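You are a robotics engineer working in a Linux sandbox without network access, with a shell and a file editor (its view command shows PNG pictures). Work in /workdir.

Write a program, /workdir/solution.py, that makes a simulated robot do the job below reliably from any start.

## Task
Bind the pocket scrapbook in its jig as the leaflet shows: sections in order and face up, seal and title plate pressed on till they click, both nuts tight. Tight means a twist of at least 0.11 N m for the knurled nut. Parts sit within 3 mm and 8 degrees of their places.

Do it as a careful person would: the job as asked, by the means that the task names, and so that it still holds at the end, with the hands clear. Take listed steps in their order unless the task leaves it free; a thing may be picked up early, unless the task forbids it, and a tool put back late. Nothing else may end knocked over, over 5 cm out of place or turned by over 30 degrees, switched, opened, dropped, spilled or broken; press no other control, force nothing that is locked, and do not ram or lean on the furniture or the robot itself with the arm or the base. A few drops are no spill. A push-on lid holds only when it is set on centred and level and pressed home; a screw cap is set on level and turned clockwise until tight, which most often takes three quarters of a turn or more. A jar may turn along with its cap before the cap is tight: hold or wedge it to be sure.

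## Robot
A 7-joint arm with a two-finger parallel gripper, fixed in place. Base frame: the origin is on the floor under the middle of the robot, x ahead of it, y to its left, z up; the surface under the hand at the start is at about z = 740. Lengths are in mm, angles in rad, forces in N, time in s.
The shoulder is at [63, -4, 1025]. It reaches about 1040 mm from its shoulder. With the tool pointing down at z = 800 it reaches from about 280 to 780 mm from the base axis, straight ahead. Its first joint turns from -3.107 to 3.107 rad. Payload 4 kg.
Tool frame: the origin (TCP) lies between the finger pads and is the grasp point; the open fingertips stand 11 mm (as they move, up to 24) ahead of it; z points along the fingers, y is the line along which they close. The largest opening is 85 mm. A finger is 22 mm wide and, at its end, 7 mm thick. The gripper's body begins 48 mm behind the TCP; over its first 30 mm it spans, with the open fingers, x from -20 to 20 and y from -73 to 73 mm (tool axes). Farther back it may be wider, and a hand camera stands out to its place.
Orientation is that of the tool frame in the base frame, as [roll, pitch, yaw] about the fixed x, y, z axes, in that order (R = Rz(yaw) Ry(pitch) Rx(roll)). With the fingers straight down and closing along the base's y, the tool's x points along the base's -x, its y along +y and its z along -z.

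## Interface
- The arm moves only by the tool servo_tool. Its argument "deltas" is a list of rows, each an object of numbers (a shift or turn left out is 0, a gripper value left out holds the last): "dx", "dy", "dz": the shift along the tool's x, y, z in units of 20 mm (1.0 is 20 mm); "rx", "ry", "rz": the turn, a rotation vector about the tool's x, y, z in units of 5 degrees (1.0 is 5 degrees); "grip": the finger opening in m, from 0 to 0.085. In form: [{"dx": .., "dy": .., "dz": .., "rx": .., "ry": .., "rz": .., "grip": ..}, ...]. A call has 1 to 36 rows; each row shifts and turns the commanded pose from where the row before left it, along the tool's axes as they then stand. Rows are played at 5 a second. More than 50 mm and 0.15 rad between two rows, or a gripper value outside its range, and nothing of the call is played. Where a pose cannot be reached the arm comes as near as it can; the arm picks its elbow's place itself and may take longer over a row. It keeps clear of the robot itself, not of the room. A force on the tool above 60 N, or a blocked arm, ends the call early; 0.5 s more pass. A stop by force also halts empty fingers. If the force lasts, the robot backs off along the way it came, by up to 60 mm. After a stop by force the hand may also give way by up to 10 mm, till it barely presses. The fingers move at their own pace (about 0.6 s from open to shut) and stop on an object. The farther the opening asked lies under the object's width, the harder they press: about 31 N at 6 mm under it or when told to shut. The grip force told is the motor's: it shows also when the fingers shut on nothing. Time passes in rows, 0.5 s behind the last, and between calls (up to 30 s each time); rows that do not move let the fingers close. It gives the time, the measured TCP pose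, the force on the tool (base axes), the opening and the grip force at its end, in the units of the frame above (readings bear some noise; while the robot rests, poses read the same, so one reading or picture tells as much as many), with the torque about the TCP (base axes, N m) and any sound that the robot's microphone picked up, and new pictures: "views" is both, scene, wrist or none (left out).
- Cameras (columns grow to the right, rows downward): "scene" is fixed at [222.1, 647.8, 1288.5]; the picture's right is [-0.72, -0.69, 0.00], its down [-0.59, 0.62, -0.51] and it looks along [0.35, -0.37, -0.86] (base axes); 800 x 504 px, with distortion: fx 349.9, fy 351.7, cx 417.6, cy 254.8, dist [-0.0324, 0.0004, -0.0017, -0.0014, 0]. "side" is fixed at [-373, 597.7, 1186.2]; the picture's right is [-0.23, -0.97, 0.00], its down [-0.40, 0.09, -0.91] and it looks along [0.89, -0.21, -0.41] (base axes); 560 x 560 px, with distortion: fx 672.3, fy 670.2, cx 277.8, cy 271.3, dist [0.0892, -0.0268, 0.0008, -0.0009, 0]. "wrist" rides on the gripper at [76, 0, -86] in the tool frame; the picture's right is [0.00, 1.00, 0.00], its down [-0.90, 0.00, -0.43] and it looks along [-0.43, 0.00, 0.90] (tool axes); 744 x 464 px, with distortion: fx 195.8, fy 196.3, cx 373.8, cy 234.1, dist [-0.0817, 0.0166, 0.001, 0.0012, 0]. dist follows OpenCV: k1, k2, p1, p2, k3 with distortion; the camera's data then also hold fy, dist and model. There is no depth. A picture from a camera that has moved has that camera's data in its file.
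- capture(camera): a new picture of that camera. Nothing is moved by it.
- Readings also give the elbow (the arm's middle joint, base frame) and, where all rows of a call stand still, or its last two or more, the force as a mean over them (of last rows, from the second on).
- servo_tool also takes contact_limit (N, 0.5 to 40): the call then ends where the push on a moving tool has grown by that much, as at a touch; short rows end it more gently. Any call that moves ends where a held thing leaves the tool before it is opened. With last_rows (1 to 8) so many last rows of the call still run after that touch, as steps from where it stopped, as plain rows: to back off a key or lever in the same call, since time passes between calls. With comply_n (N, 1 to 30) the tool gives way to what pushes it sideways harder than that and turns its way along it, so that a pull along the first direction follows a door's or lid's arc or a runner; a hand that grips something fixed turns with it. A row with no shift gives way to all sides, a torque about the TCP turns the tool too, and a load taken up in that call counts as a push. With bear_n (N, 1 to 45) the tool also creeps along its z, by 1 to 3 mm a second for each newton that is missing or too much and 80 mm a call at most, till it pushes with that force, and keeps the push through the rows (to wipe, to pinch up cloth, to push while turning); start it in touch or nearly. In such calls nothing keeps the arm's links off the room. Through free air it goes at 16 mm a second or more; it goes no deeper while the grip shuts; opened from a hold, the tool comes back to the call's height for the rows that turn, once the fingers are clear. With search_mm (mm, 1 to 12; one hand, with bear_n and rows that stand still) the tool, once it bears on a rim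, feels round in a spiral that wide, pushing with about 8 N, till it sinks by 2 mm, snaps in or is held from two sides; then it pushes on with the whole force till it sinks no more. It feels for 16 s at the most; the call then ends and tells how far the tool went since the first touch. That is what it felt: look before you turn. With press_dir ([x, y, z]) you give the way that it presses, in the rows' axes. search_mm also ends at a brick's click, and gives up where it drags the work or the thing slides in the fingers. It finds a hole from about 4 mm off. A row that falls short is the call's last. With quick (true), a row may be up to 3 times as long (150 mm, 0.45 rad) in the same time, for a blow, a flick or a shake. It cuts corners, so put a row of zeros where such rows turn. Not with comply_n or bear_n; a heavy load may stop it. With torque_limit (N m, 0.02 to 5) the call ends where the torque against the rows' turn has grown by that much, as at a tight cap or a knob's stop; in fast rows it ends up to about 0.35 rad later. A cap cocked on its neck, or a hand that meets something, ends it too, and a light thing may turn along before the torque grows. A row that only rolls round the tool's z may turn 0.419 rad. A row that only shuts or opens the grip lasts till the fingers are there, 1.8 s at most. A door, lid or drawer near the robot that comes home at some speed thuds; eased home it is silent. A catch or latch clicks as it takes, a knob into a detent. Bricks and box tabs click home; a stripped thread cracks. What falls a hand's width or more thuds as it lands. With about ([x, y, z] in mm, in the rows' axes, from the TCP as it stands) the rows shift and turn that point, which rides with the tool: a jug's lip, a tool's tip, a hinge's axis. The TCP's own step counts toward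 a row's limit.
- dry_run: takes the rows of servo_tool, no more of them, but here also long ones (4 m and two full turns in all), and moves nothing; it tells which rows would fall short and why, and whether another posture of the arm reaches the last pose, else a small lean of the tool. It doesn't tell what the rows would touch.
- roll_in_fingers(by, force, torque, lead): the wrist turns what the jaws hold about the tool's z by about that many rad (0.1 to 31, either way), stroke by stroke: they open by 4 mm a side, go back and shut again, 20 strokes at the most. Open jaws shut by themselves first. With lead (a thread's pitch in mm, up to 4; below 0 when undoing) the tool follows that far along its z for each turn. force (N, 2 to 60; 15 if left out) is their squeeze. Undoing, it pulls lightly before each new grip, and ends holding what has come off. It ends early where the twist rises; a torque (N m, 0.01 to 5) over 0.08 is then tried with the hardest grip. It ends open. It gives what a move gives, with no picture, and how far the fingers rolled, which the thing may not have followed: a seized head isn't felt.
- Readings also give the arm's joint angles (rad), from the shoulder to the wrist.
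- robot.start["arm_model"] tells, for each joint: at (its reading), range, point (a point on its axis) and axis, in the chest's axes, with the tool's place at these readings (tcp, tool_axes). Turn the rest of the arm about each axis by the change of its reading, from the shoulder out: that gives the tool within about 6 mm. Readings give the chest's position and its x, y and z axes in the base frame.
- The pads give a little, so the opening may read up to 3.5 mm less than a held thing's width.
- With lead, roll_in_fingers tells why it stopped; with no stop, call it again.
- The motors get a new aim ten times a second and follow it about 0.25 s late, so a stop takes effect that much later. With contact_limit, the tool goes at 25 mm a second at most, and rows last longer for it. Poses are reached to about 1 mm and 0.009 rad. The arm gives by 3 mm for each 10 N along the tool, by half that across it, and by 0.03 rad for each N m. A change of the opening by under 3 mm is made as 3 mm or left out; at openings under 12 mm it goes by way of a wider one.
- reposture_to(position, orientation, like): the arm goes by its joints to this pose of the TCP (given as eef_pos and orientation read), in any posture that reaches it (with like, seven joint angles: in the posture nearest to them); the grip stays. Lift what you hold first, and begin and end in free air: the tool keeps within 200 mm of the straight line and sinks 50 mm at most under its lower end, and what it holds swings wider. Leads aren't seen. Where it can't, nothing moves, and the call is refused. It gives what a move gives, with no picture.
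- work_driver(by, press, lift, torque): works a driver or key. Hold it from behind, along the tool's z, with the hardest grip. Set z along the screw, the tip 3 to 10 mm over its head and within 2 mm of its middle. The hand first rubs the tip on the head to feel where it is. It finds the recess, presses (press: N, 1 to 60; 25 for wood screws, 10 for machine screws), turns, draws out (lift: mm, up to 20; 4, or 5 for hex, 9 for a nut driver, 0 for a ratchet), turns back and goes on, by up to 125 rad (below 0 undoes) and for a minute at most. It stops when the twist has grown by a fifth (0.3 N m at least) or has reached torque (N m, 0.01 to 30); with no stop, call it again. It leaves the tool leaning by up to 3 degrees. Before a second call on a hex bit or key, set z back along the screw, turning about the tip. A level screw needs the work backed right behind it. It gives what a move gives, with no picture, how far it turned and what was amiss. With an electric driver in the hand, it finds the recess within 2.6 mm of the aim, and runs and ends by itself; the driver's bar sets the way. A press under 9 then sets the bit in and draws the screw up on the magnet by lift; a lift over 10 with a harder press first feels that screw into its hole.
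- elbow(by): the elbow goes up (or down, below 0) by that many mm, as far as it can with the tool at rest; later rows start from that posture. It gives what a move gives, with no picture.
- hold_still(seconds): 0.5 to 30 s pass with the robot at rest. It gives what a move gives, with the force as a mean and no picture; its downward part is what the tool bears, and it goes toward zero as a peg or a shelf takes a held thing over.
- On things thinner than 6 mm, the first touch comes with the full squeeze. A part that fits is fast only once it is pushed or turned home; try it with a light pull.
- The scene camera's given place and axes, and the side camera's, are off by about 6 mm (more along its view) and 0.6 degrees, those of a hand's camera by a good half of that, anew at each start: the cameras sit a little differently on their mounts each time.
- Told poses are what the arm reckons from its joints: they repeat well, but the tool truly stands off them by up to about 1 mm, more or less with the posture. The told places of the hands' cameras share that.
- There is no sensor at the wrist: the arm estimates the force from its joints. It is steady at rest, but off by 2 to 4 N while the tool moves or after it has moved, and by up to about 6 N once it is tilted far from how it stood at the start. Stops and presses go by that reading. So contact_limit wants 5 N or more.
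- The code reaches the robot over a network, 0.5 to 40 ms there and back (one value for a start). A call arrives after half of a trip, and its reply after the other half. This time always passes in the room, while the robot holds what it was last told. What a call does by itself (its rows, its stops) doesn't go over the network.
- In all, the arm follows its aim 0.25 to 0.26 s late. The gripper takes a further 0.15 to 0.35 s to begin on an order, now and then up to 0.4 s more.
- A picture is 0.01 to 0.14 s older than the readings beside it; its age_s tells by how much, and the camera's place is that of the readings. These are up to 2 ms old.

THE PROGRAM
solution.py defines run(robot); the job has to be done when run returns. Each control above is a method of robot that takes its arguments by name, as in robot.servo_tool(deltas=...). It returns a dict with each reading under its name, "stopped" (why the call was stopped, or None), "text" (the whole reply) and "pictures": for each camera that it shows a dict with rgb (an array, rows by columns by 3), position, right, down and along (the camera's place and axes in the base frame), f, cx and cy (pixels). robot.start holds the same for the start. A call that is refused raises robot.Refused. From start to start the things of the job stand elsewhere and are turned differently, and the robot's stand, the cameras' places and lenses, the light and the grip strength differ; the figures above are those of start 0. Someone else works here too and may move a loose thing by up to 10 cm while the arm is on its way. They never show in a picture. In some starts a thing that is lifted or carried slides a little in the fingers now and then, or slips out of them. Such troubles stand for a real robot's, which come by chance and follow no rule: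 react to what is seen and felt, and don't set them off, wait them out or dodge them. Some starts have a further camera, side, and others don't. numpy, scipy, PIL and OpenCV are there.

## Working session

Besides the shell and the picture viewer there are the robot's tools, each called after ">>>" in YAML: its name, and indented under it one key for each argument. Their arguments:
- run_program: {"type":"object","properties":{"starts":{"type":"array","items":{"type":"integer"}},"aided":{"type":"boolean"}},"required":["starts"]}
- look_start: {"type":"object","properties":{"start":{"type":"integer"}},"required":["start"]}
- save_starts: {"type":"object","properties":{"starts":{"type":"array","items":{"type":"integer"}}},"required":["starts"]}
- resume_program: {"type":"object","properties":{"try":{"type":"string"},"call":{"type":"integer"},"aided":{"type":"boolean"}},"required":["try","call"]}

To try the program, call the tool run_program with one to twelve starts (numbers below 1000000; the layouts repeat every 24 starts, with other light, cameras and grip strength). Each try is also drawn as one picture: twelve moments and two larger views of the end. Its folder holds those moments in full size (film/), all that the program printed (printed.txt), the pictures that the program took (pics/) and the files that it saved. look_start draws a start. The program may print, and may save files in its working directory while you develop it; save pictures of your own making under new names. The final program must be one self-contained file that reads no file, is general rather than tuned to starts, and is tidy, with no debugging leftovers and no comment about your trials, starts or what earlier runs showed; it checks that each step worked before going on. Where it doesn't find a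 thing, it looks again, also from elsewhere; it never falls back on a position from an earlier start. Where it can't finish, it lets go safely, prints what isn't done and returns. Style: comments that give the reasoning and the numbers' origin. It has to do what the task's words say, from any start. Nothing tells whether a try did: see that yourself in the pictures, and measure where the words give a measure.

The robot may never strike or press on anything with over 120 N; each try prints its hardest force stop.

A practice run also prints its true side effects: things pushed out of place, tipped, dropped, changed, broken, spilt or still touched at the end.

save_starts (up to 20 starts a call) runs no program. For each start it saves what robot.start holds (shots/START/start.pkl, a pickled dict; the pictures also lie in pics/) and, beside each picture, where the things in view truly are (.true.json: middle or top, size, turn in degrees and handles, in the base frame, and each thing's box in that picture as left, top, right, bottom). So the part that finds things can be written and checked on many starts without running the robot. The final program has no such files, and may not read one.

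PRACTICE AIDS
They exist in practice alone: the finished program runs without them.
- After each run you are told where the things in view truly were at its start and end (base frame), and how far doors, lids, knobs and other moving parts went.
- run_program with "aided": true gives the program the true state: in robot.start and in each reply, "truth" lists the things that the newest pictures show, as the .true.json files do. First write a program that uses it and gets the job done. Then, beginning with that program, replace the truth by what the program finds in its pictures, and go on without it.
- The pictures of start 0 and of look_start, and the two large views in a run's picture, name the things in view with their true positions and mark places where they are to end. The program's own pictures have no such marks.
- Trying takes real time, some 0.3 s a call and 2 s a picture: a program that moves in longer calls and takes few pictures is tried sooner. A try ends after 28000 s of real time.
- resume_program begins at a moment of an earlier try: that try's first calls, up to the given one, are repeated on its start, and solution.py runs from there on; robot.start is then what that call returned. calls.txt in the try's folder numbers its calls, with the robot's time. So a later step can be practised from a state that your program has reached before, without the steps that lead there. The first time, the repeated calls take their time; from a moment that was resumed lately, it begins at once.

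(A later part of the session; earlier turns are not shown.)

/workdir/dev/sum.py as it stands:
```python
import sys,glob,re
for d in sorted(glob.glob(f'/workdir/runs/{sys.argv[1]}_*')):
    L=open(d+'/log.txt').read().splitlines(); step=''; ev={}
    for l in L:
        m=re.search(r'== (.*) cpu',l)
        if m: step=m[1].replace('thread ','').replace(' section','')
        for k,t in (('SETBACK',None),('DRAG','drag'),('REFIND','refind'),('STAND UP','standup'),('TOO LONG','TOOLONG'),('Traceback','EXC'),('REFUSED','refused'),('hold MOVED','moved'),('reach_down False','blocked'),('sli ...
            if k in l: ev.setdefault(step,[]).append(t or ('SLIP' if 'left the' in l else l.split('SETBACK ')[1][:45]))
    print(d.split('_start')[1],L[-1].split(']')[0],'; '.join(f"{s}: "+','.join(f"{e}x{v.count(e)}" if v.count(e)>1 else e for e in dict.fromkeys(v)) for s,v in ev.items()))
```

```bash
cd /workdir/runs && awk '/== press_on seal/{p=1} /== thread brass/{p=0} p' 034_start208/log.txt | cut -c1-170 | head -40; for s in 193 213 204 205 208 211 214; do grep -h -B2 -A2 "REFIND" 034_start$s/log.txt | grep -E "bookfit|search" | cut -c1-110; done
```

```text
[500 c388 v133] == press_on seal cpu 55
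[504 c393 v135]   bookfit 2 [0.85 0.26] 0.3 sup 0.72 shown 0.93
[506 c395 v136]   note seal [('(-68.3,-131.3,757.9 y-15.0 t0.0)', 0.82)]
[508 c397 v137]   locate q 0.66 (-68.4,-131.2,758.0 y-17.7 t0.0) from (-68.4,-131.3,757.8 y-16.1 t0.0)
[509 c398 v137]  grasp seal (-68.4,-131.2,758.0 y-15.0 t0.0) side 0 lean [0. 0.] roll -75 cover 6.5 open 38 at [0. 0.] doubt 3.7
[513 c401 v137]   reach_down True (-68.4,-131.2,758.0 y-15.0 t0.0) over goal 0.4
[514 c402 v137]   grip 18 28.1 [0.9, 0.6, 0.5]
[514 c403 v138]   hold MOVED [ 0.51  0.   -0.4 ] [-0.03 -0.11 -0.06] seen [ 2.18 -0.09 -0.83] sup 0.67 0.67 op 28.1
[516 c405 v139]   bookfit 1 [0.08 0.4 ] -0.1 sup 0.65 shown 0.63
[522 c407 v140]   hold [ 0.51  0.   -0.4 ] [-0.03 -0.11 -0.06] seen [ 2.18 -0.09 -0.83] sup 0.83 0.82 op 28.1
[522 c407 v140]   bookfit 1 [-0.03 -0.11] -1.1 sup 0.66 shown 0.57
[523 c408 v140]   offer (0, 0, 0) (10.7,-23.1,838.4 y-0.1 t0.1) goal (10.6,-23.2,832.8 y0.0 t0.1)
[525 c409 v140]   feel press_on True above goal 6.5 side [-0.    0.42] F [0.4, 0.1, 3.1]
[531 c413 v141]   SEAL close-up (1.3,0.2,815.0 y0.0 t0.0)
[537 c416 v141]   feel touch True above goal 3.9 side [-0.38  0.31] F [1.0, -1.3, 3.3]
[537 c416 v141]  TOUCH -0.1
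[538 c417 v141]   bear 12 (11.0,-22.4,837.6 y90.3 t0.1) [-0.5, -4.1, 12.3] False
[540 c418 v141]   bear 24 (10.8,-21.9,838.3 y90.3 t0.6) [-3.8, -6.3, 23.9] False
[541 c419 v141]   bear 33 (11.1,-21.5,838.1 y90.3 t0.8) [-4.8, -8.0, 31.1] False
[542 c420 v141] SETBACK the seal doesn't click
[542 c420 v141]  recover NoneType (11.6,-21.9,838.0 y90.3 t0.4) 0.0
[550 c426 v143]   bookfit 2 [-0.84 -0.07] -0.2 sup 0.76 shown 0.91
[554 c428 v144]   note seal [('(15.7,-23.5,814.9 y-0.0 t0.0)', 0.63)]
[560 c430 v145]   note seal [('(14.5,-22.7,815.0 y-0.0 t0.0)', 0.8)]
[562 c432 v146]   locate q 0.78 (14.4,-22.6,813.7 y1.1 t0.0) from (14.5,-22.6,815.0 y2.2 t0.0)
[564 c433 v146]  grasp seal (14.4,-22.6,813.7 y-0.0 t0.0) side 0 lean [0. 0.] roll -58 cover 5.2 open 38 at [0. 0.] doubt 3.9
[567 c435 v146]   feel reach_down True above goal 4.9 side [0.34 0.09] F [0.1, -2.2, 2.5]
[568 c436 v146]   reach_down True (14.4,-22.6,813.0 y-0.0 t0.0) over goal -0.5
[569 c437 v146]   grip 18 28.1 [0.1, 0.6, 3.2]
[569 c438 v147]   hold [-0.68  0.   -0.88] [ 0.09  0.11 -0.17] seen [-0.45 -0.03 -0.49] sup 0.64 0.61 op 28.1
[570 c440 v148]   bookfit 1 [ 0.51 -0.57] -0.7 sup 0.7 shown 0.55
[572 c442 v149]   hold [-0.68  0.   -0.88] [ 0.09  0.11 -0.17] seen [-0.45 -0.03 -0.49] sup 0.69 0.69 op 28.1
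[572 c442 v149]   bookfit 1 [ 0.33 -0.47] -0.6 sup 0.73 shown 0.56
[573 c443 v149]   offer (0, 0, 0) (10.8,-23.2,840.4 y0.1 t0.3) goal (10.8,-23.2,834.6 y-0.0 t0.1)
[575 c444 v149]   feel press_on True above goal 4.5 side [-0.31  0.38] F [-0.6, -1.2, 2.6]
[581 c448 v150]   SEAL close-up (0.1,0.1,815.0 y0.0 t0.0)
[586 c451 v150]   feel touch True above goal 4.0 side [0.23 0.71] F [0.3, -0.6, -0.4]
[586 c451 v150]  TOUCH 0.0
[588 c452 v150]   bear 12 (10.7,-22.1,837.2 y89.5 t0.1) [-1.3, -4.1, 12.8] False
[589 c453 v150] STOP stopped in row 3: the force on the tool passed its limit at 60 N (the readings are from after the stop); the c (10.0,-22.6,837.7 y89.5 t0.1) [-0.5, -
[472 c362 v117]   bookfit WEAK 1 [-0.64  0.02] 0.8 sup 0.47 shown 0.18
[478 c368 v119]   search (0.6,-0.2,757.8 y0.0 t0.0) 0.66 0.92
[565 c403 v130]   bookfit WEAK 1 [-0.05  0.09] -0.0 sup 0.41 shown 0.17
[571 c409 v132]   search (0.1,0.8,757.7 y0.1 t0.0) 0.57 0.92
[650 c497 v169]   bookfit WEAK 1 [-0.76 -1.7 ] -0.2 sup 0.46 shown 0.38
[657 c503 v171]   search (-0.3,0.5,757.7 y0.2 t0.0) 0.79 1.0
[351 c260 v89]   bookfit WEAK 1 [ 3.61 -0.63] -0.0 sup 0.73 shown 0.48
[357 c266 v91]   search (-0.1,0.8,758.1 y0.1 t0.0) 0.75 0.94
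[749 c589 v187]   bookfit WEAK 1 [ 0.11 -2.08] 0.6 sup 0.35 shown 0.2
[755 c595 v189]   search (1.0,-0.2,758.1 y0.3 t0.0) 0.65 1.0
[943 c587 v183]   bookfit WEAK 1 [ 0.59 -1.17] -0.5 sup 0.29 shown 0.77
[948 c593 v185]   search (-0.2,0.2,758.0 y-0.1 t0.0) 0.63 1.0
[1026 c641 v184]   bookfit WEAK 1 [-0.22 -1.38] 0.7 sup 0.41 shown 0.74
[1032 c647 v186]   search (0.2,0.5,757.4 y0.1 t0.0) 0.72 1.0
[890 c556 v178]   bookfit WEAK 1 [-0.25 -1.58] 0.3 sup 0.42 shown 0.28
[896 c562 v180]   search (-0.0,0.2,758.1 y0.4 t0.0) 0.61 1.0
```

>>> run_program:
  starts: [216,217,218,219,220,221,222,223,224,225,226,227]

```text
start 216: the program ran to its end; ended at 1091 s after 580 calls; force stops 1, the hardest at 60 N; side effects: none; picture: runs/035_start216/film.png
truly, at the start (base frame, mm): binding jig middle [425.0, 470.0, 751.0], turned 0.0 degrees; back cover middle [269.0, 339.0, 783.0], turned -3.0 degrees; road map section middle [617.0, 479.0, 753.0], turned 1.0 degrees; marbled section middle [93.0, 348.0, 753.0], turned -2.0 degrees; ledger section middle [625.0, 339.0, 753.0], turned 5.0 degrees; bus ticket section middle [276.0, 479.0, 753.0], turned -4.0 degrees; postage section middle [705.0, 484.0, 753.0], turned 1.0 degrees; music section middle [181.0, 344.0, 753.0], turned -2.0 degrees; blue patterned section middle [529.0, 474.0, 753.0], turned 5.0 degrees; moth section middle [100.0, 488.0, 753.0], turned -4.0 degrees; dictionary section middle [713.0, 344.0, 753.0], turned 1.0 degrees; shell section middle [188.0, 484.0, 753.0], turned -2.0 degrees; front cover middle [537.0, 334.0, 753.0], turned 3.0 degrees; brass spine strip middle [410.0, 597.0, 752.0], turned 82.0 degrees; bee seal medallion middle [380.0, 349.0, 754.0], turned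 5.0 degrees; title plate middle [444.0, 355.0, 753.0], turned 5.0 degrees
truly, at the end (base frame, mm): binding jig middle [425.0, 470.0, 751.0], turned 0.0 degrees; back cover middle [425.0, 470.0, 789.0], turned -1.0 degrees; road map section middle [426.0, 469.0, 763.0], turned 0.0 degrees; marbled section middle [425.0, 470.0, 768.0], turned 0.0 degrees; ledger section middle [425.0, 470.0, 772.0], turned 0.0 degrees; bus ticket section middle [426.0, 470.0, 777.0], turned 0.0 degrees; postage section middle [425.0, 470.0, 781.0], turned -1.0 degrees; music section middle [425.0, 470.0, 785.0], turned 0.0 degrees; blue patterned section middle [425.0, 469.0, 790.0], turned 0.0 degrees; moth section middle [425.0, 470.0, 794.0], turned -1.0 degrees; dictionary section middle [425.0, 470.0, 799.0], turned 0.0 degrees; shell section middle [425.0, 470.0, 803.0], turned 0.0 degrees; front cover middle [425.0, 470.0, 808.0], turned 0.0 degrees; brass spine strip middle [406.0, 469.0, 810.0], turned 179.0 degrees; bee seal medallion middle [434.0, 446.0, 812.0], turned -1.0 degrees; title plate middle [435.0, 494.0, 811.0], turned -2.0 degrees
The scrapbook is bound.

start 217: the program ran to its end; ended at 1205 s after 636 calls; force stops 0; side effects: none; picture: runs/035_start217/film.png
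truly, at the start (base frame, mm): binding jig middle [425.0, 470.0, 751.0], turned 0.0 degrees; back cover middle [298.0, 362.0, 780.0], turned 68.0 degrees; road map section middle [634.0, 502.0, 753.0], turned -1.0 degrees; marbled section middle [121.0, 389.0, 753.0], turned -4.0 degrees; ledger section middle [637.0, 362.0, 753.0], turned 3.0 degrees; bus ticket section middle [309.0, 513.0, 753.0], turned -6.0 degrees; postage section middle [722.0, 505.0, 753.0], turned -1.0 degrees; music section middle [209.0, 381.0, 753.0], turned -4.0 degrees; blue patterned section middle [546.0, 500.0, 753.0], turned 3.0 degrees; moth section middle [134.0, 529.0, 753.0], turned -6.0 degrees; dictionary section middle [725.0, 365.0, 753.0], turned -1.0 degrees; shell section middle [222.0, 521.0, 753.0], turned -4.0 degrees; front cover middle [549.0, 360.0, 753.0], turned 1.0 degrees; brass spine strip middle [421.0, 596.0, 752.0], turned 87.0 degrees; bee seal medallion middle [406.0, 315.0, 754.0], turned -10.0 degrees; title plate middle [469.0, 304.0, 753.0], turned -10.0 degrees
truly, at the end (base frame, mm): binding jig middle [425.0, 470.0, 751.0], turned 0.0 degrees; back cover middle [425.0, 470.0, 789.0], turned -1.0 degrees; road map section middle [425.0, 469.0, 763.0], turned -1.0 degrees; marbled section middle [425.0, 469.0, 768.0], turned 0.0 degrees; ledger section middle [425.0, 470.0, 772.0], turned -1.0 degrees; bus ticket section middle [425.0, 469.0, 777.0], turned 0.0 degrees; postage section middle [426.0, 469.0, 781.0], turned 0.0 degrees; music section middle [425.0, 469.0, 785.0], turned 0.0 degrees; blue patterned section middle [425.0, 470.0, 790.0], turned -1.0 degrees; moth section middle [425.0, 470.0, 794.0], turned -1.0 degrees; dictionary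 section middle [425.0, 470.0, 799.0], turned -1.0 degrees; shell section middle [425.0, 469.0, 803.0], turned -1.0 degrees; front cover middle [425.0, 469.0, 808.0], turned -1.0 degrees; brass spine strip middle [406.0, 469.0, 810.0], turned 179.0 degrees; bee seal medallion middle [433.0, 445.0, 812.0], turned -2.0 degrees; title plate middle [434.0, 493.0, 811.0], turned -1.0 degrees
The scrapbook is bound.

start 218: the program ran to its end; ended at 1388 s after 761 calls; force stops 0; side effects: none; picture: runs/035_start218/film.png
truly, at the start (base frame, mm): binding jig middle [425.0, 470.0, 751.0], turned 0.0 degrees; back cover middle [272.0, 334.0, 783.0], turned 172.0 degrees; road map section middle [628.0, 545.0, 753.0], turned 14.0 degrees; marbled section middle [71.0, 354.0, 753.0], turned -7.0 degrees; ledger section middle [667.0, 410.0, 753.0], turned 18.0 degrees; bus ticket section middle [264.0, 468.0, 753.0], turned -9.0 degrees; postage section middle [713.0, 569.0, 753.0], turned 14.0 degrees; music section middle [158.0, 342.0, 753.0], turned -7.0 degrees; blue patterned section middle [544.0, 520.0, 753.0], turned 18.0 degrees; moth section middle [90.0, 492.0, 753.0], turned -9.0 degrees; dictionary section middle [751.0, 434.0, 753.0], turned 14.0 degrees; shell section middle [177.0, 480.0, 753.0], turned -7.0 degrees; front cover middle [582.0, 386.0, 753.0], turned 16.0 degrees; brass spine strip middle [392.0, 591.0, 752.0], turned 102.0 degrees; bee seal medallion middle [396.0, 309.0, 754.0], turned -13.0 degrees; title plate middle [459.0, 295.0, 753.0], turned -13.0 degrees
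truly, at the end (base frame, mm): binding jig middle [425.0, 470.0, 751.0], turned 0.0 degrees; back cover middle [425.0, 470.0, 789.0], turned -1.0 degrees; road map section middle [425.0, 470.0, 763.0], turned 0.0 degrees; marbled section middle [425.0, 470.0, 768.0], turned -1.0 degrees; ledger section middle [425.0, 470.0, 772.0], turned -1.0 degrees; bus ticket section middle [425.0, 470.0, 777.0], turned -1.0 degrees; postage section middle [425.0, 470.0, 781.0], turned -1.0 degrees; music section middle [425.0, 470.0, 785.0], turned -1.0 degrees; blue patterned section middle [425.0, 470.0, 790.0], turned -1.0 degrees; moth section middle [425.0, 470.0, 794.0], turned -1.0 degrees; dictionary section middle [425.0, 470.0, 799.0], turned -1.0 degrees; shell section middle [425.0, 471.0, 803.0], turned 0.0 degrees; front cover middle [425.0, 471.0, 808.0], turned 0.0 degrees; brass spine strip middle [405.0, 471.0, 810.0], turned 179.0 degrees; bee seal medallion middle [434.0, 447.0, 812.0], turned 0.0 degrees; title plate middle [434.0, 495.0, 811.0], turned 0.0 degrees
The scrapbook is bound.

start 219: the program ran to its end; ended at 1156 s after 600 calls; force stops 0; side effects: none; picture: runs/035_start219/film.png
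truly, at the start (base frame, mm): binding jig middle [385.0, -492.0, 751.0], turned -135.0 degrees; back cover middle [636.0, -208.0, 777.0], turned 87.0 degrees; road map section middle [239.0, -677.0, 753.0], turned -149.0 degrees; marbled section middle [553.0, -252.0, 753.0], turned -130.0 degrees; ledger section middle [162.0, -560.0, 753.0], turned -145.0 degrees; bus ticket section middle [545.0, -477.0, 753.0], turned -132.0 degrees; postage section middle [166.0, -725.0, 753.0], turned -149.0 degrees; music section middle [496.0, -319.0, 753.0], turned -130.0 degrees; blue patterned section middle [313.0, -628.0, 753.0], turned -145.0 degrees; moth section middle [660.0, -343.0, 753.0], turned -132.0 degrees; dictionary section middle [89.0, -608.0, 753.0], turned -149.0 degrees; shell section middle [602.0, -410.0, 753.0], turned -130.0 degrees; front cover middle [235.0, -511.0, 753.0], turned -147.0 degrees; brass spine strip middle [470.0, -574.0, 752.0], turned -35.0 degrees; bee seal medallion middle [321.0, -340.0, 754.0], turned -155.0 degrees; title plate middle [263.0, -367.0, 753.0], turned -155.0 degrees
truly, at the end (base frame, mm): binding jig middle [366.0, -515.0, 751.0], turned -135.0 degrees; back cover middle [366.0, -515.0, 789.0], turned -136.0 degrees; road map section middle [366.0, -514.0, 763.0], turned -136.0 degrees; marbled section middle [366.0, -514.0, 768.0], turned -136.0 degrees; ledger section middle [365.0, -515.0, 772.0], turned -136.0 degrees; bus ticket section middle [366.0, -514.0, 777.0], turned -136.0 degrees; postage section middle [365.0, -515.0, 781.0], turned -136.0 degrees; music section middle [366.0, -514.0, 785.0], turned -136.0 degrees; blue patterned section middle [366.0, -515.0, 790.0], turned -137.0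 degrees; moth section middle [366.0, -515.0, 794.0], turned -137.0 degrees; dictionary section middle [366.0, -515.0, 799.0], turned -136.0 degrees; shell section middle [366.0, -514.0, 803.0], turned -136.0 degrees; front cover middle [366.0, -515.0, 808.0], turned -136.0 degrees; brass spine strip middle [379.0, -501.0, 810.0], turned 44.0 degrees; bee seal medallion middle [343.0, -504.0, 812.0], turned -137.0 degrees; title plate middle [376.0, -538.0, 811.0], turned -137.0 degrees
The scrapbook is bound.

start 220: the program ran to its end; ended at 1205 s after 655 calls; force stops 0; side effects: none; picture: runs/035_start220/film.png
truly, at the start (base frame, mm): binding jig middle [470.0, -375.0, 751.0], turned -90.0 degrees; back cover middle [369.0, -242.0, 783.0], turned -98.0 degrees; road map section middle [541.0, -617.0, 753.0], turned -95.0 degrees; marbled section middle [393.0, -68.0, 753.0], turned -97.0 degrees; ledger section middle [401.0, -610.0, 753.0], turned -91.0 degrees; bus ticket section middle [507.0, -261.0, 753.0], turned -99.0 degrees; postage section middle [537.0, -705.0, 753.0], turned -95.0 degrees; music section middle [381.0, -155.0, 753.0], turned -97.0 degrees; blue patterned section middle [545.0, -529.0, 753.0], turned -91.0 degrees; moth section middle [531.0, -87.0, 753.0], turned -99.0 degrees; dictionary section middle [397.0, -698.0, 753.0], turned -95.0 degrees; shell section middle [519.0, -174.0, 753.0], turned -97.0 degrees; front cover middle [405.0, -522.0, 753.0], turned -93.0 degrees; brass spine strip middle [634.0, -390.0, 752.0], turned -9.0 degrees; bee seal medallion middle [336.0, -377.0, 754.0], turned -99.0 degrees; title plate middle [326.0, -440.0, 753.0], turned -99.0 degrees
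truly, at the end (base frame, mm): binding jig middle [498.0, -385.0, 751.0], turned -89.0 degrees; back cover middle [498.0, -385.0, 789.0], turned -89.0 degrees; road map section middle [499.0, -385.0, 763.0], turned -89.0 degrees; marbled section middle [498.0, -385.0, 768.0], turned -89.0 degrees; ledger section middle [498.0, -385.0, 772.0], turned -89.0 degrees; bus ticket section middle [498.0, -385.0, 777.0], turned -89.0 degrees; postage section middle [498.0, -385.0, 781.0], turned -89.0 degrees; music section middle [498.0, -385.0, 785.0], turned -89.0 degrees; blue patterned section middle [498.0, -386.0, 790.0], turned -89.0 degrees; moth section middle [498.0, -386.0, 794.0], turned -89.0 degrees; dictionary section middle [498.0, -386.0, 799.0], turned -89.0 degrees; shell section middle [498.0, -385.0, 803.0], turned -88.0 degrees; front cover middle [498.0, -385.0, 808.0], turned -89.0 degrees; brass spine strip middle [497.0, -366.0, 810.0], turned 91.0 degrees; bee seal medallion middle [474.0, -395.0, 812.0], turned -90.0 degrees; title plate middle [522.0, -394.0, 811.0], turned -89.0 degrees
The scrapbook is bound.

start 221: the program ran to its end; ended at 1287 s after 729 calls; force stops 0; side effects: none; picture: runs/035_start221/film.png
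truly, at the start (base frame, mm): binding jig middle [387.0, 446.0, 751.0], turned 2.0 degrees; back cover middle [390.0, 611.0, 784.0], turned -89.0 degrees; road map section middle [621.0, 478.0, 753.0], turned -6.0 degrees; marbled section middle [30.0, 371.0, 753.0], turned 5.0 degrees; ledger section middle [612.0, 338.0, 753.0], turned -2.0 degrees; bus ticket section middle [197.0, 522.0, 753.0], turned 3.0 degrees; postage section middle [709.0, 472.0, 753.0], turned -6.0 degrees; music section middle [118.0, 377.0, 753.0], turned 5.0 degrees; blue patterned section middle [533.0, 484.0, 753.0], turned -2.0 degrees; moth section middle [21.0, 511.0, 753.0], turned 3.0 degrees; dictionary section middle [699.0, 332.0, 753.0], turned -6.0 degrees; shell section middle [109.0, 516.0, 753.0], turned 5.0 degrees; front cover middle [524.0, 344.0, 753.0], turned -4.0 degrees; brass spine strip middle [450.0, 619.0, 752.0], turned 88.0 degrees; bee seal medallion middle [318.0, 285.0, 754.0], turned -2.0 degrees; title plate middle [382.0, 283.0, 753.0], turned -2.0 degrees
truly, at the end (base frame, mm): binding jig middle [387.0, 446.0, 751.0], turned 2.0 degrees; back cover middle [387.0, 446.0, 789.0], turned 3.0 degrees; road map section middle [387.0, 446.0, 763.0], turned 3.0 degrees; marbled section middle [387.0, 446.0, 768.0], turned 3.0 degrees; ledger section middle [387.0, 446.0, 772.0], turned 3.0 degrees; bus ticket section middle [387.0, 446.0, 777.0], turned 3.0 degrees; postage section middle [387.0, 446.0, 781.0], turned 3.0 degrees; music section middle [387.0, 447.0, 785.0], turned 3.0 degrees; blue patterned section middle [387.0, 447.0, 790.0], turned 3.0 degrees; moth section middle [387.0, 447.0, 794.0], turned 3.0 degrees; dictionary section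 middle [387.0, 447.0, 799.0], turned 3.0 degrees; shell section middle [387.0, 447.0, 803.0], turned 3.0 degrees; front cover middle [387.0, 447.0, 808.0], turned 4.0 degrees; brass spine strip middle [367.0, 445.0, 810.0], turned -177.0 degrees; bee seal medallion middle [397.0, 423.0, 812.0], turned 3.0 degrees; title plate middle [394.0, 471.0, 811.0], turned 3.0 degrees
The scrapbook is bound.

start 222: the program ran to its end; ended at 1229 s after 640 calls; force stops 0; side effects: none; picture: runs/035_start222/film.png
truly, at the start (base frame, mm): binding jig middle [425.0, 470.0, 751.0], turned 0.0 degrees; back cover middle [261.0, 325.0, 783.0], turned -17.0 degrees; road map section middle [630.0, 484.0, 753.0], turned -7.0 degrees; marbled section middle [93.0, 377.0, 753.0], turned -16.0 degrees; ledger section middle [618.0, 344.0, 753.0], turned -3.0 degrees; bus ticket section middle [302.0, 459.0, 753.0], turned -18.0 degrees; postage section middle [717.0, 476.0, 753.0], turned -7.0 degrees; music section middle [177.0, 351.0, 753.0], turned -16.0 degrees; blue patterned section middle [542.0, 491.0, 753.0], turned -3.0 degrees; moth section middle [134.0, 511.0, 753.0], turned -18.0 degrees; dictionary section middle [706.0, 337.0, 753.0], turned -7.0 degrees; shell section middle [218.0, 485.0, 753.0], turned -16.0 degrees; front cover middle [531.0, 351.0, 753.0], turned -5.0 degrees; brass spine strip middle [420.0, 594.0, 752.0], turned 76.0 degrees; bee seal medallion middle [390.0, 292.0, 754.0], turned 14.0 degrees; title plate middle [453.0, 308.0, 753.0], turned 14.0 degrees
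truly, at the end (base frame, mm): binding jig middle [425.0, 470.0, 751.0], turned 0.0 degrees; back cover middle [425.0, 470.0, 789.0], turned 0.0 degrees; road map section middle [425.0, 470.0, 763.0], turned 0.0 degrees; marbled section middle [425.0, 471.0, 768.0], turned 1.0 degrees; ledger section middle [425.0, 471.0, 772.0], turned 0.0 degrees; bus ticket section middle [425.0, 470.0, 777.0], turned 0.0 degrees; postage section middle [425.0, 470.0, 781.0], turned 1.0 degrees; music section middle [425.0, 470.0, 785.0], turned 0.0 degrees; blue patterned section middle [425.0, 471.0, 790.0], turned 1.0 degrees; moth section middle [425.0, 471.0, 794.0], turned 1.0 degrees; dictionary section middle [425.0, 471.0, 799.0], turned 1.0 degrees; shell section middle [425.0, 471.0, 803.0], turned 1.0 degrees; front cover middle [425.0, 471.0, 808.0], turned 1.0 degrees; brass spine strip middle [406.0, 470.0, 810.0], turned 180.0 degrees; bee seal medallion middle [434.0, 447.0, 812.0], turned 1.0 degrees; title plate middle [433.0, 495.0, 811.0], turned 0.0 degrees
The scrapbook is bound.

start 223: the program ran to its end; ended at 1030 s after 607 calls; force stops 1, the hardest at 60 N; side effects: none; picture: runs/035_start223/film.png
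truly, at the start (base frame, mm): binding jig middle [361.0, 525.0, 751.0], turned 6.0 degrees; back cover middle [-43.0, 523.0, 774.0], turned 102.0 degrees; road map section middle [604.0, 518.0, 753.0], turned 1.0 degrees; marbled section middle [37.0, 395.0, 753.0], turned -3.0 degrees; ledger section middle [612.0, 379.0, 753.0], turned 5.0 degrees; bus ticket section middle [223.0, 522.0, 753.0], turned -5.0 degrees; postage section middle [691.0, 523.0, 753.0], turned 1.0 degrees; music section middle [125.0, 389.0, 753.0], turned -3.0 degrees; blue patterned section middle [516.0, 513.0, 753.0], turned 5.0 degrees; moth section middle [47.0, 535.0, 753.0], turned -5.0 degrees; dictionary section middle [699.0, 384.0, 753.0], turned 1.0 degrees; shell section middle [135.0, 528.0, 753.0], turned -3.0 degrees; front cover middle [524.0, 374.0, 753.0], turned 3.0 degrees; brass spine strip middle [377.0, 655.0, 752.0], turned 94.0 degrees; bee seal medallion middle [358.0, 350.0, 754.0], turned 9.0 degrees; title plate middle [421.0, 361.0, 753.0], turned 9.0 degrees
truly, at the end (base frame, mm): binding jig middle [361.0, 525.0, 751.0], turned 6.0 degrees; back cover middle [362.0, 525.0, 789.0], turned 6.0 degrees; road map section middle [362.0, 525.0, 763.0], turned 6.0 degrees; marbled section middle [362.0, 525.0, 767.0], turned 6.0 degrees; ledger section middle [362.0, 525.0, 772.0], turned 6.0 degrees; bus ticket section middle [362.0, 525.0, 776.0], turned 7.0 degrees; postage section middle [362.0, 525.0, 781.0], turned 7.0 degrees; music section middle [361.0, 525.0, 785.0], turned 6.0 degrees; blue patterned section middle [362.0, 525.0, 789.0], turned 6.0 degrees; moth section middle [361.0, 525.0, 794.0], turned 6.0 degrees; dictionary section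 middle [361.0, 525.0, 798.0], turned 6.0 degrees; shell section middle [362.0, 525.0, 803.0], turned 6.0 degrees; front cover middle [362.0, 526.0, 807.0], turned 7.0 degrees; brass spine strip middle [378.0, 643.0, 748.0], turned 96.0 degrees; bee seal medallion middle [374.0, 503.0, 811.0], turned 7.0 degrees; title plate middle [368.0, 551.0, 811.0], turned 7.0 degrees
too long

start 224: the program ran to its end; ended at 1344 s after 764 calls; force stops 0; side effects: none; picture: runs/035_start224/film.png
truly, at the start (base frame, mm): binding jig middle [366.0, 510.0, 751.0], turned 179.0 degrees; back cover middle [188.0, 412.0, 781.0], turned -5.0 degrees; road map section middle [571.0, 563.0, 753.0], turned 4.0 degrees; marbled section middle [38.0, 414.0, 753.0], turned -7.0 degrees; ledger section middle [586.0, 424.0, 753.0], turned 8.0 degrees; bus ticket section middle [233.0, 527.0, 753.0], turned -9.0 degrees; postage section middle [659.0, 572.0, 753.0], turned 4.0 degrees; music section middle [125.0, 401.0, 753.0], turned -7.0 degrees; blue patterned section middle [484.0, 554.0, 753.0], turned 8.0 degrees; moth section middle [58.0, 552.0, 753.0], turned -9.0 degrees; dictionary section middle [673.0, 433.0, 753.0], turned 4.0 degrees; shell section middle [146.0, 540.0, 753.0], turned -7.0 degrees; front cover middle [498.0, 415.0, 753.0], turned 6.0 degrees; brass spine strip middle [366.0, 642.0, 752.0], turned 70.0 degrees; bee seal medallion middle [315.0, 358.0, 754.0], turned 8.0 degrees; title plate middle [378.0, 367.0, 753.0], turned 8.0 degrees
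truly, at the end (base frame, mm): binding jig middle [366.0, 510.0, 751.0], turned 179.0 degrees; back cover middle [366.0, 510.0, 789.0], turned -1.0 degrees; road map section middle [366.0, 510.0, 763.0], turned 0.0 degrees; marbled section middle [366.0, 510.0, 768.0], turned -1.0 degrees; ledger section middle [366.0, 509.0, 772.0], turned -1.0 degrees; bus ticket section middle [367.0, 510.0, 777.0], turned -1.0 degrees; postage section middle [366.0, 510.0, 781.0], turned -1.0 degrees; music section middle [366.0, 510.0, 785.0], turned -1.0 degrees; blue patterned section middle [367.0, 510.0, 790.0], turned 0.0 degrees; moth section middle [367.0, 510.0, 794.0], turned 0.0 degrees; dictionary section middle [366.0, 509.0, 799.0], turned 0.0 degrees; shell section middle [367.0, 509.0, 803.0], turned -1.0 degrees; front cover middle [367.0, 510.0, 808.0], turned -1.0 degrees; brass spine strip middle [347.0, 509.0, 810.0], turned 179.0 degrees; bee seal medallion middle [375.0, 486.0, 812.0], turned -2.0 degrees; title plate middle [376.0, 534.0, 811.0], turned -1.0 degrees
The scrapbook is bound.

start 225: the program ran to its end; ended at 1132 s after 590 calls; force stops 0; side effects: none; picture: runs/035_start225/film.png
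truly, at the start (base frame, mm): binding jig middle [225.0, 570.0, 751.0], turned 0.0 degrees; back cover middle [65.0, 493.0, 783.0], turned -178.0 degrees; road map section middle [495.0, 581.0, 753.0], turned -11.0 degrees; marbled section middle [-89.0, 482.0, 753.0], turned -1.0 degrees; ledger section middle [472.0, 443.0, 753.0], turned -7.0 degrees; bus ticket section middle [92.0, 615.0, 753.0], turned -3.0 degrees; postage section middle [582.0, 567.0, 753.0], turned -11.0 degrees; music section middle [-1.0, 478.0, 753.0], turned -1.0 degrees; blue patterned section middle [408.0, 596.0, 753.0], turned -7.0 degrees; moth section middle [-84.0, 621.0, 753.0], turned -3.0 degrees; dictionary section middle [559.0, 429.0, 753.0], turned -11.0 degrees; shell section middle [4.0, 618.0, 753.0], turned -1.0 degrees; front cover middle [385.0, 457.0, 753.0], turned -9.0 degrees; brass spine strip middle [220.0, 727.0, 752.0], turned 81.0 degrees; bee seal medallion middle [225.0, 448.0, 754.0], turned -16.0 degrees; title plate middle [286.0, 430.0, 753.0], turned -16.0 degrees
truly, at the end (base frame, mm): binding jig middle [225.0, 570.0, 751.0], turned 0.0 degrees; back cover middle [225.0, 570.0, 789.0], turned 0.0 degrees; road map section middle [224.0, 571.0, 763.0], turned 0.0 degrees; marbled section middle [224.0, 570.0, 768.0], turned 0.0 degrees; ledger section middle [224.0, 570.0, 772.0], turned 0.0 degrees; bus ticket section middle [224.0, 571.0, 777.0], turned 0.0 degrees; postage section middle [225.0, 570.0, 781.0], turned 0.0 degrees; music section middle [225.0, 571.0, 785.0], turned 0.0 degrees; blue patterned section middle [225.0, 571.0, 790.0], turned 0.0 degrees; moth section middle [225.0, 571.0, 794.0], turned 0.0 degrees; dictionary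 section middle [225.0, 570.0, 799.0], turned 0.0 degrees; shell section middle [225.0, 570.0, 803.0], turned 0.0 degrees; front cover middle [224.0, 570.0, 808.0], turned 0.0 degrees; brass spine strip middle [205.0, 570.0, 810.0], turned 180.0 degrees; bee seal medallion middle [233.0, 546.0, 812.0], turned 0.0 degrees; title plate middle [234.0, 594.0, 811.0], turned 0.0 degrees
The scrapbook is bound.

start 226: the program ran to its end; ended at 1258 s after 712 calls; force stops 0; side effects: none; picture: runs/035_start226/film.png
truly, at the start (base frame, mm): binding jig middle [562.0, 244.0, 751.0], turned -45.0 degrees; back cover middle [251.0, 477.0, 772.0], turned 146.0 degrees; road map section middle [753.0, 126.0, 753.0], turned -46.0 degrees; marbled section middle [264.0, 372.0, 753.0], turned -44.0 degrees; ledger section middle [655.0, 26.0, 753.0], turned -42.0 degrees; bus ticket section middle [488.0, 346.0, 753.0], turned -46.0 degrees; postage section middle [815.0, 64.0, 753.0], turned -46.0 degrees; music section middle [327.0, 310.0, 753.0], turned -44.0 degrees; blue patterned section middle [690.0, 187.0, 753.0], turned -42.0 degrees; moth section middle [363.0, 471.0, 753.0], turned -46.0 degrees; dictionary section middle [717.0, -36.0, 753.0], turned -46.0 degrees; shell section middle [426.0, 409.0, 753.0], turned -44.0 degrees; front cover middle [592.0, 87.0, 753.0], turned -44.0 degrees; brass spine strip middle [693.0, 338.0, 752.0], turned 60.0 degrees; bee seal medallion middle [429.0, 176.0, 754.0], turned -37.0 degrees; title plate middle [480.0, 138.0, 753.0], turned -37.0 degrees
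truly, at the end (base frame, mm): binding jig middle [613.0, 262.0, 751.0], turned -46.0 degrees; back cover middle [613.0, 262.0, 789.0], turned -46.0 degrees; road map section middle [614.0, 263.0, 763.0], turned -45.0 degrees; marbled section middle [614.0, 262.0, 768.0], turned -45.0 degrees; ledger section middle [614.0, 262.0, 772.0], turned -46.0 degrees; bus ticket section middle [614.0, 262.0, 777.0], turned -45.0 degrees; postage section middle [614.0, 262.0, 781.0], turned -45.0 degrees; music section middle [613.0, 262.0, 785.0], turned -45.0 degrees; blue patterned section middle [613.0, 262.0, 790.0], turned -45.0 degrees; moth section middle [614.0, 263.0, 794.0], turned -45.0 degrees; dictionary section middle [614.0, 263.0, 799.0], turned -45.0 degrees; shell section middle [613.0, 262.0, 803.0], turned -46.0 degrees; front cover middle [613.0, 263.0, 808.0], turned -46.0 degrees; brass spine strip middle [599.0, 276.0, 810.0], turned 134.0 degrees; bee seal medallion middle [602.0, 240.0, 812.0], turned -46.0 degrees; title plate middle [637.0, 273.0, 811.0], turned -46.0 degrees
The scrapbook is bound.

start 227: the program ran to its end; ended at 1366 s after 741 calls; force stops 1, the hardest at 60 N; side effects: none; picture: runs/035_start227/film.png
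truly, at the start (base frame, mm): binding jig middle [403.0, 487.0, 751.0], turned 179.0 degrees; back cover middle [282.0, 305.0, 783.0], turned 152.0 degrees; road map section middle [651.0, 503.0, 753.0], turned 8.0 degrees; marbled section middle [116.0, 315.0, 753.0], turned 2.0 degrees; ledger section middle [675.0, 365.0, 753.0], turned 12.0 degrees; bus ticket section middle [291.0, 457.0, 753.0], turned 0.0 degrees; postage section middle [738.0, 518.0, 753.0], turned 8.0 degrees; music section middle [204.0, 316.0, 753.0], turned 1.0 degrees; blue patterned section middle [565.0, 488.0, 753.0], turned 12.0 degrees; moth section middle [115.0, 455.0, 753.0], turned 0.0 degrees; dictionary section middle [762.0, 380.0, 753.0], turned 8.0 degrees; shell section middle [203.0, 456.0, 753.0], turned 2.0 degrees; front cover middle [588.0, 350.0, 753.0], turned 10.0 degrees; brass spine strip middle [436.0, 618.0, 752.0], turned 86.0 degrees; bee seal medallion middle [379.0, 333.0, 754.0], turned -14.0 degrees; title plate middle [441.0, 317.0, 753.0], turned -14.0 degrees
truly, at the end (base frame, mm): binding jig middle [403.0, 487.0, 751.0], turned 179.0 degrees; back cover middle [403.0, 487.0, 789.0], turned -2.0 degrees; road map section middle [403.0, 487.0, 763.0], turned -2.0 degrees; marbled section middle [403.0, 487.0, 768.0], turned -2.0 degrees; ledger section middle [403.0, 487.0, 772.0], turned -1.0 degrees; bus ticket section middle [403.0, 486.0, 777.0], turned -2.0 degrees; postage section middle [403.0, 486.0, 781.0], turned -2.0 degrees; music section middle [403.0, 487.0, 785.0], turned -2.0 degrees; blue patterned section middle [403.0, 486.0, 790.0], turned -2.0 degrees; moth section middle [403.0, 486.0, 794.0], turned -2.0 degrees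; dictionary section middle [403.0, 486.0, 799.0], turned -2.0 degrees; shell section middle [403.0, 487.0, 803.0], turned -2.0 degrees; front cover middle [403.0, 487.0, 808.0], turned -2.0 degrees; brass spine strip middle [384.0, 487.0, 810.0], turned 178.0 degrees; bee seal medallion middle [412.0, 463.0, 812.0], turned -3.0 degrees; title plate middle [413.0, 511.0, 811.0], turned -2.0 degrees
The scrapbook is bound.
```

```bash
cd /workdir && python dev/sum.py 035
```

```text
216 [1091 c580 v173 press_on seal: moved; brass strip: moved; screw_on_nut: refind
217 [1206 c636 v180 screw_on_nut: movedx2
218 [1388 c761 v204 road map: bumpx3; postage: dragx2; music: SLIP; dictionary: drag,moved; press_on seal: moved
219 [1156 c600 v178 lay_back_cover: refind; front cover: moved,bump; press_on title plate: refind
220 [1205 c655 v191 lay_back_cover: refind; postage: moved; screw_on_nut: moved
221 [1287 c729 v207 music: moved,bumpx6,the music section doesn't go onto the posts; front cover: bumpx5; brass strip: bump; screw_on_nut: refind
222 [1229 c640 v187 screw_on_nut: blocked,moved
223 [1030 c607 v217 lay_back_cover: moved; marbled: bump; press_on title plate: movedx2; brass strip: SLIP,found no way to take the brass stripx2,TOOLONG
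224 [1344 c764 v231 press_on seal: the seal is not in sight; screw_on_nut: refindx2
225 [1132 c590 v174 screw_on_nut: movedx2
226 [1258 c712 v205 lay_back_cover: refind,moved; postage: moved; shell: movedx3,bumpx5; front cover: bumpx5; screw_on_nut: refind
227 [1366 c741 v207 lay_back_cover: moved; postage: dragx2,moved; dictionary: drag,refind; brass strip: movedx3,bumpx4; screw_on_nut: movedx3
```

```bash
cd /workdir && wc -l src/*.py && python dev/sum.py 035 2>&1 | head -120
```

```text
    14 src/00_head.py
   366 src/10_camera.py
    58 src/15_search.py
   177 src/20_arm.py
   442 src/30_parts.py
    93 src/40_book.py
   259 src/50_stock.py
   158 src/57_grasp.py
   786 src/60_job.py
  2353 total
216 [1091 c580 v173 press_on seal: moved; brass strip: moved; screw_on_nut: refind
217 [1206 c636 v180 screw_on_nut: movedx2
218 [1388 c761 v204 road map: bumpx3; postage: dragx2; music: SLIP; dictionary: drag,moved; press_on seal: moved
219 [1156 c600 v178 lay_back_cover: refind; front cover: moved,bump; press_on title plate: refind
220 [1205 c655 v191 lay_back_cover: refind; postage: moved; screw_on_nut: moved
221 [1287 c729 v207 music: moved,bumpx6,the music section doesn't go onto the posts; front cover: bumpx5; brass strip: bump; screw_on_nut: refind
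222 [1229 c640 v187 screw_on_nut: blocked,moved
223 [1030 c607 v217 lay_back_cover: moved; marbled: bump; press_on title plate: movedx2; brass strip: SLIP,found no way to take the brass stripx2,TOOLONG
224 [1344 c764 v231 press_on seal: the seal is not in sight; screw_on_nut: refindx2
225 [1132 c590 v174 screw_on_nut: movedx2
226 [1258 c712 v205 lay_back_cover: refind,moved; postage: moved; shell: movedx3,bumpx5; front cover: bumpx5; screw_on_nut: refind
227 [1366 c741 v207 lay_back_cover: moved; postage: dragx2,moved; dictionary: drag,refind; brass strip: movedx3,bumpx4; screw_on_nut: movedx3
```

```bash
cd /workdir && tail -60 runs/035_start223/log.txt; cat runs/035_start223/printed.txt | tail
```

```text
[646 c490 v162]   note brass strip []
[649 c492 v163]   note brass strip [('(190.6,13.7,763.4 y86.8 t0.3)', 0.52)]
[652 c494 v164]   note brass strip []
[654 c496 v165]   note brass strip []
[657 c498 v166]   note brass strip [('(200.3,13.2,768.1 y87.0 t12.4)', 0.64), ('(191.8,13.5,766.8 y87.2 t0.3)', 0.52)]
[660 c500 v167]   note brass strip []
[662 c502 v168]   note brass strip []
[665 c504 v169]   note brass strip [('(208.1,12.7,770.0 y87.1 t11.5)', 0.64), ('(200.7,3.9,771.8 y86.8 t0.2)', 0.54)]
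[668 c506 v170]   note brass strip []
[668 c506 v170] SETBACK found no way to take the brass strip
[668 c506 v170]  recover NoneType (148.6,6.7,864.0 y-2.9 t5.9) 24.8
[676 c511 v172]   bookfit 2 [-0.15 -0.02] 0.2 sup 0.71 shown 0.97
[681 c515 v173]   note brass strip []
[687 c519 v174]   note brass strip []
[696 c521 v175]   note brass strip []
[706 c523 v176]   note brass strip []
[721 c525 v177]   note brass strip []
[735 c527 v178]   note brass strip []
[749 c529 v179]   note brass strip []
[766 c531 v180]   note brass strip []
[781 c533 v181]   note brass strip []
[797 c535 v182]   note brass strip []
[813 c537 v183]   note brass strip []
[828 c539 v184]   note brass strip []
[836 c541 v185]   note brass strip []
[844 c543 v186]   note brass strip []
[852 c545 v187]   note brass strip []
[860 c547 v188]   note brass strip []
[869 c549 v189]   note brass strip []
[878 c551 v190]   note brass strip []
[887 c553 v191]   note brass strip [('(34.3,-7.2,774.1 y0.2 t0.6)', 0.7)]
[895 c555 v192]   note brass strip []
[899 c557 v193]   note brass strip []
[901 c559 v194]   note brass strip [('(39.8,2.7,820.3 y0.5 t1.4)', 0.57)]
[910 c561 v195]   note brass strip []
[913 c563 v196]   note brass strip []
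[916 c565 v197]   note brass strip []
[925 c567 v198]   note brass strip [('(-67.2,-3.0,802.7 y-0.4 t8.4)', 0.58), ('(-59.7,11.1,803.5 y0.6 t2.1)', 0.54), ('(-64.2,-1.9,808.2 y0.3 t0.5)', 0.52)]
[934 c569 v199]   note brass strip []
[938 c571 v200]   note brass strip []
[940 c573 v201]   note brass strip []
[943 c575 v202]   note brass strip [('(-32.5,7.7,796.8 y3.2 t25.6)', 0.69)]
[947 c577 v203]   note brass strip []
[950 c579 v204]   note brass strip []
[953 c581 v205]   note brass strip []
[953 c581 v205] SETBACK found no way to take the brass strip
[953 c581 v205]  recover NoneType (-63.1,-23.0,895.7 y90.6 t1.8) 24.8
[958 c586 v207]   bookfit 2 [ 0.07 -0.16] -0.1 sup 0.71 shown 0.97
[960 c588 v208]   note brass strip []
[964 c590 v209]   note brass strip []
[972 c592 v210]   note brass strip []
[980 c594 v211]   note brass strip [('(-66.2,27.9,810.4 y0.3 t0.4)', 0.59)]
[989 c596 v212]   note brass strip []
[992 c598 v213]   note brass strip []
[994 c600 v214]   note brass strip []
[1003 c602 v215]   note brass strip []
[1011 c604 v216]   note brass strip []
[1020 c606 v217]   note brass strip [('(38.3,8.5,778.5 y0.2 t2.3)', 0.79)]
[1030 c607 v217] TOO LONG
[1030 c607 v217] END cpu 342
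too long
```

```bash
cd /workdir && grep -n "brass strip" runs/035_start223/log.txt | head -30; sed -n '/STEP.*brass/,+50p' runs/035_start223/log.txt | head -80; cat dev/t61.py
```

```text
236:[571 c441 v146] == thread brass strip cpu 63
238:[575 c447 v149]   note brass strip [('(30.0,127.9,753.0 y88.0 t0.6)', 0.94)]
239:[582 c449 v150]   note brass strip [('(29.9,128.0,753.4 y88.0 t0.4)', 0.94)]
241:[585 c452 v151]  grasp brass strip (29.9,128.0,754.1 y88.1 t0.0) side -90 lean [-0.  3.] roll -61 cover 7.9 open 25 at [-0. 11.] doubt 1.2
245:[597 c462 v152]   note brass strip [('(29.1,116.1,754.5 y88.8 t0.6)', 0.61)]
246:[600 c465 v153]   note brass strip [('(29.5,116.0,753.1 y88.8 t0.8)', 0.95)]
248:[604 c468 v154]  grasp brass strip (29.6,116.1,754.0 y88.8 t0.0) side -90 lean [0. 0.] roll -60 cover 7.5 open 25 at [-0. 12.] doubt 1.0
256:[623 c481 v158]   note brass strip []
257:[630 c484 v159]   note brass strip []
258:[632 c486 v160]   note brass strip [('(170.3,19.1,760.3 y86.1 t2.0)', 0.62), ('(166.6,15.9,753.9 y87.3 t0.5)', 0.56)]
259:[644 c488 v161]   note brass strip []
260:[646 c490 v162]   note brass strip []
261:[649 c492 v163]   note brass strip [('(190.6,13.7,763.4 y86.8 t0.3)', 0.52)]
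262:[652 c494 v164]   note brass strip []
263:[654 c496 v165]   note brass strip []
264:[657 c498 v166]   note brass strip [('(200.3,13.2,768.1 y87.0 t12.4)', 0.64), ('(191.8,13.5,766.8 y87.2 t0.3)', 0.52)]
265:[660 c500 v167]   note brass strip []
266:[662 c502 v168]   note brass strip []
267:[665 c504 v169]   note brass strip [('(208.1,12.7,770.0 y87.1 t11.5)', 0.64), ('(200.7,3.9,771.8 y86.8 t0.2)', 0.54)]
268:[668 c506 v170]   note brass strip []
269:[668 c506 v170] SETBACK found no way to take the brass strip
272:[681 c515 v173]   note brass strip []
273:[687 c519 v174]   note brass strip []
274:[696 c521 v175]   note brass strip []
275:[706 c523 v176]   note brass strip []
276:[721 c525 v177]   note brass strip []
277:[735 c527 v178]   note brass strip []
278:[749 c529 v179]   note brass strip []
279:[766 c531 v180]   note brass strip []
280:[781 c533 v181]   note brass strip []
from t41 import *
def pick(run,n): return [f for f in views(run) if f'/v{n:03d}' in f][0]
def pics(run,ns,cols=3,scale=0.6,crop=None):
    ims=[]
    for n in ns:
        r,n=(run,n) if isinstance(n,int) else n
        im=cv2.imread(pick(r,n)+'.png')
        if crop: im=im[crop[1]:crop[3],crop[0]:crop[2]]
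        im=cv2.resize(im,None,fx=scale,fy=scale,interpolation=cv2.INTER_CUBIC); cv2.putText(im,str(n),(5,18),0,0.6,(0,0,255),2); ims.append(im)
    while len(ims)%cols: ims.append(0*ims[0])
    cv2.imwrite('/workdir/view/a.png',np.vstack([np.hstack(ims[k:k+cols]) for k in range(0,len(ims),cols)]))
if __name__=='__main__':
    pics(sys.argv[1],[int(a) for a in sys.argv[2].split(',')],int(sys.argv[3]) if len(sys.argv)>3 else 3,float(sys.argv[4]) if len(sys.argv)>4 else .6,[int(a) for a in sys.argv[5].split(',')] if len(sys.argv)>5 else None)
```

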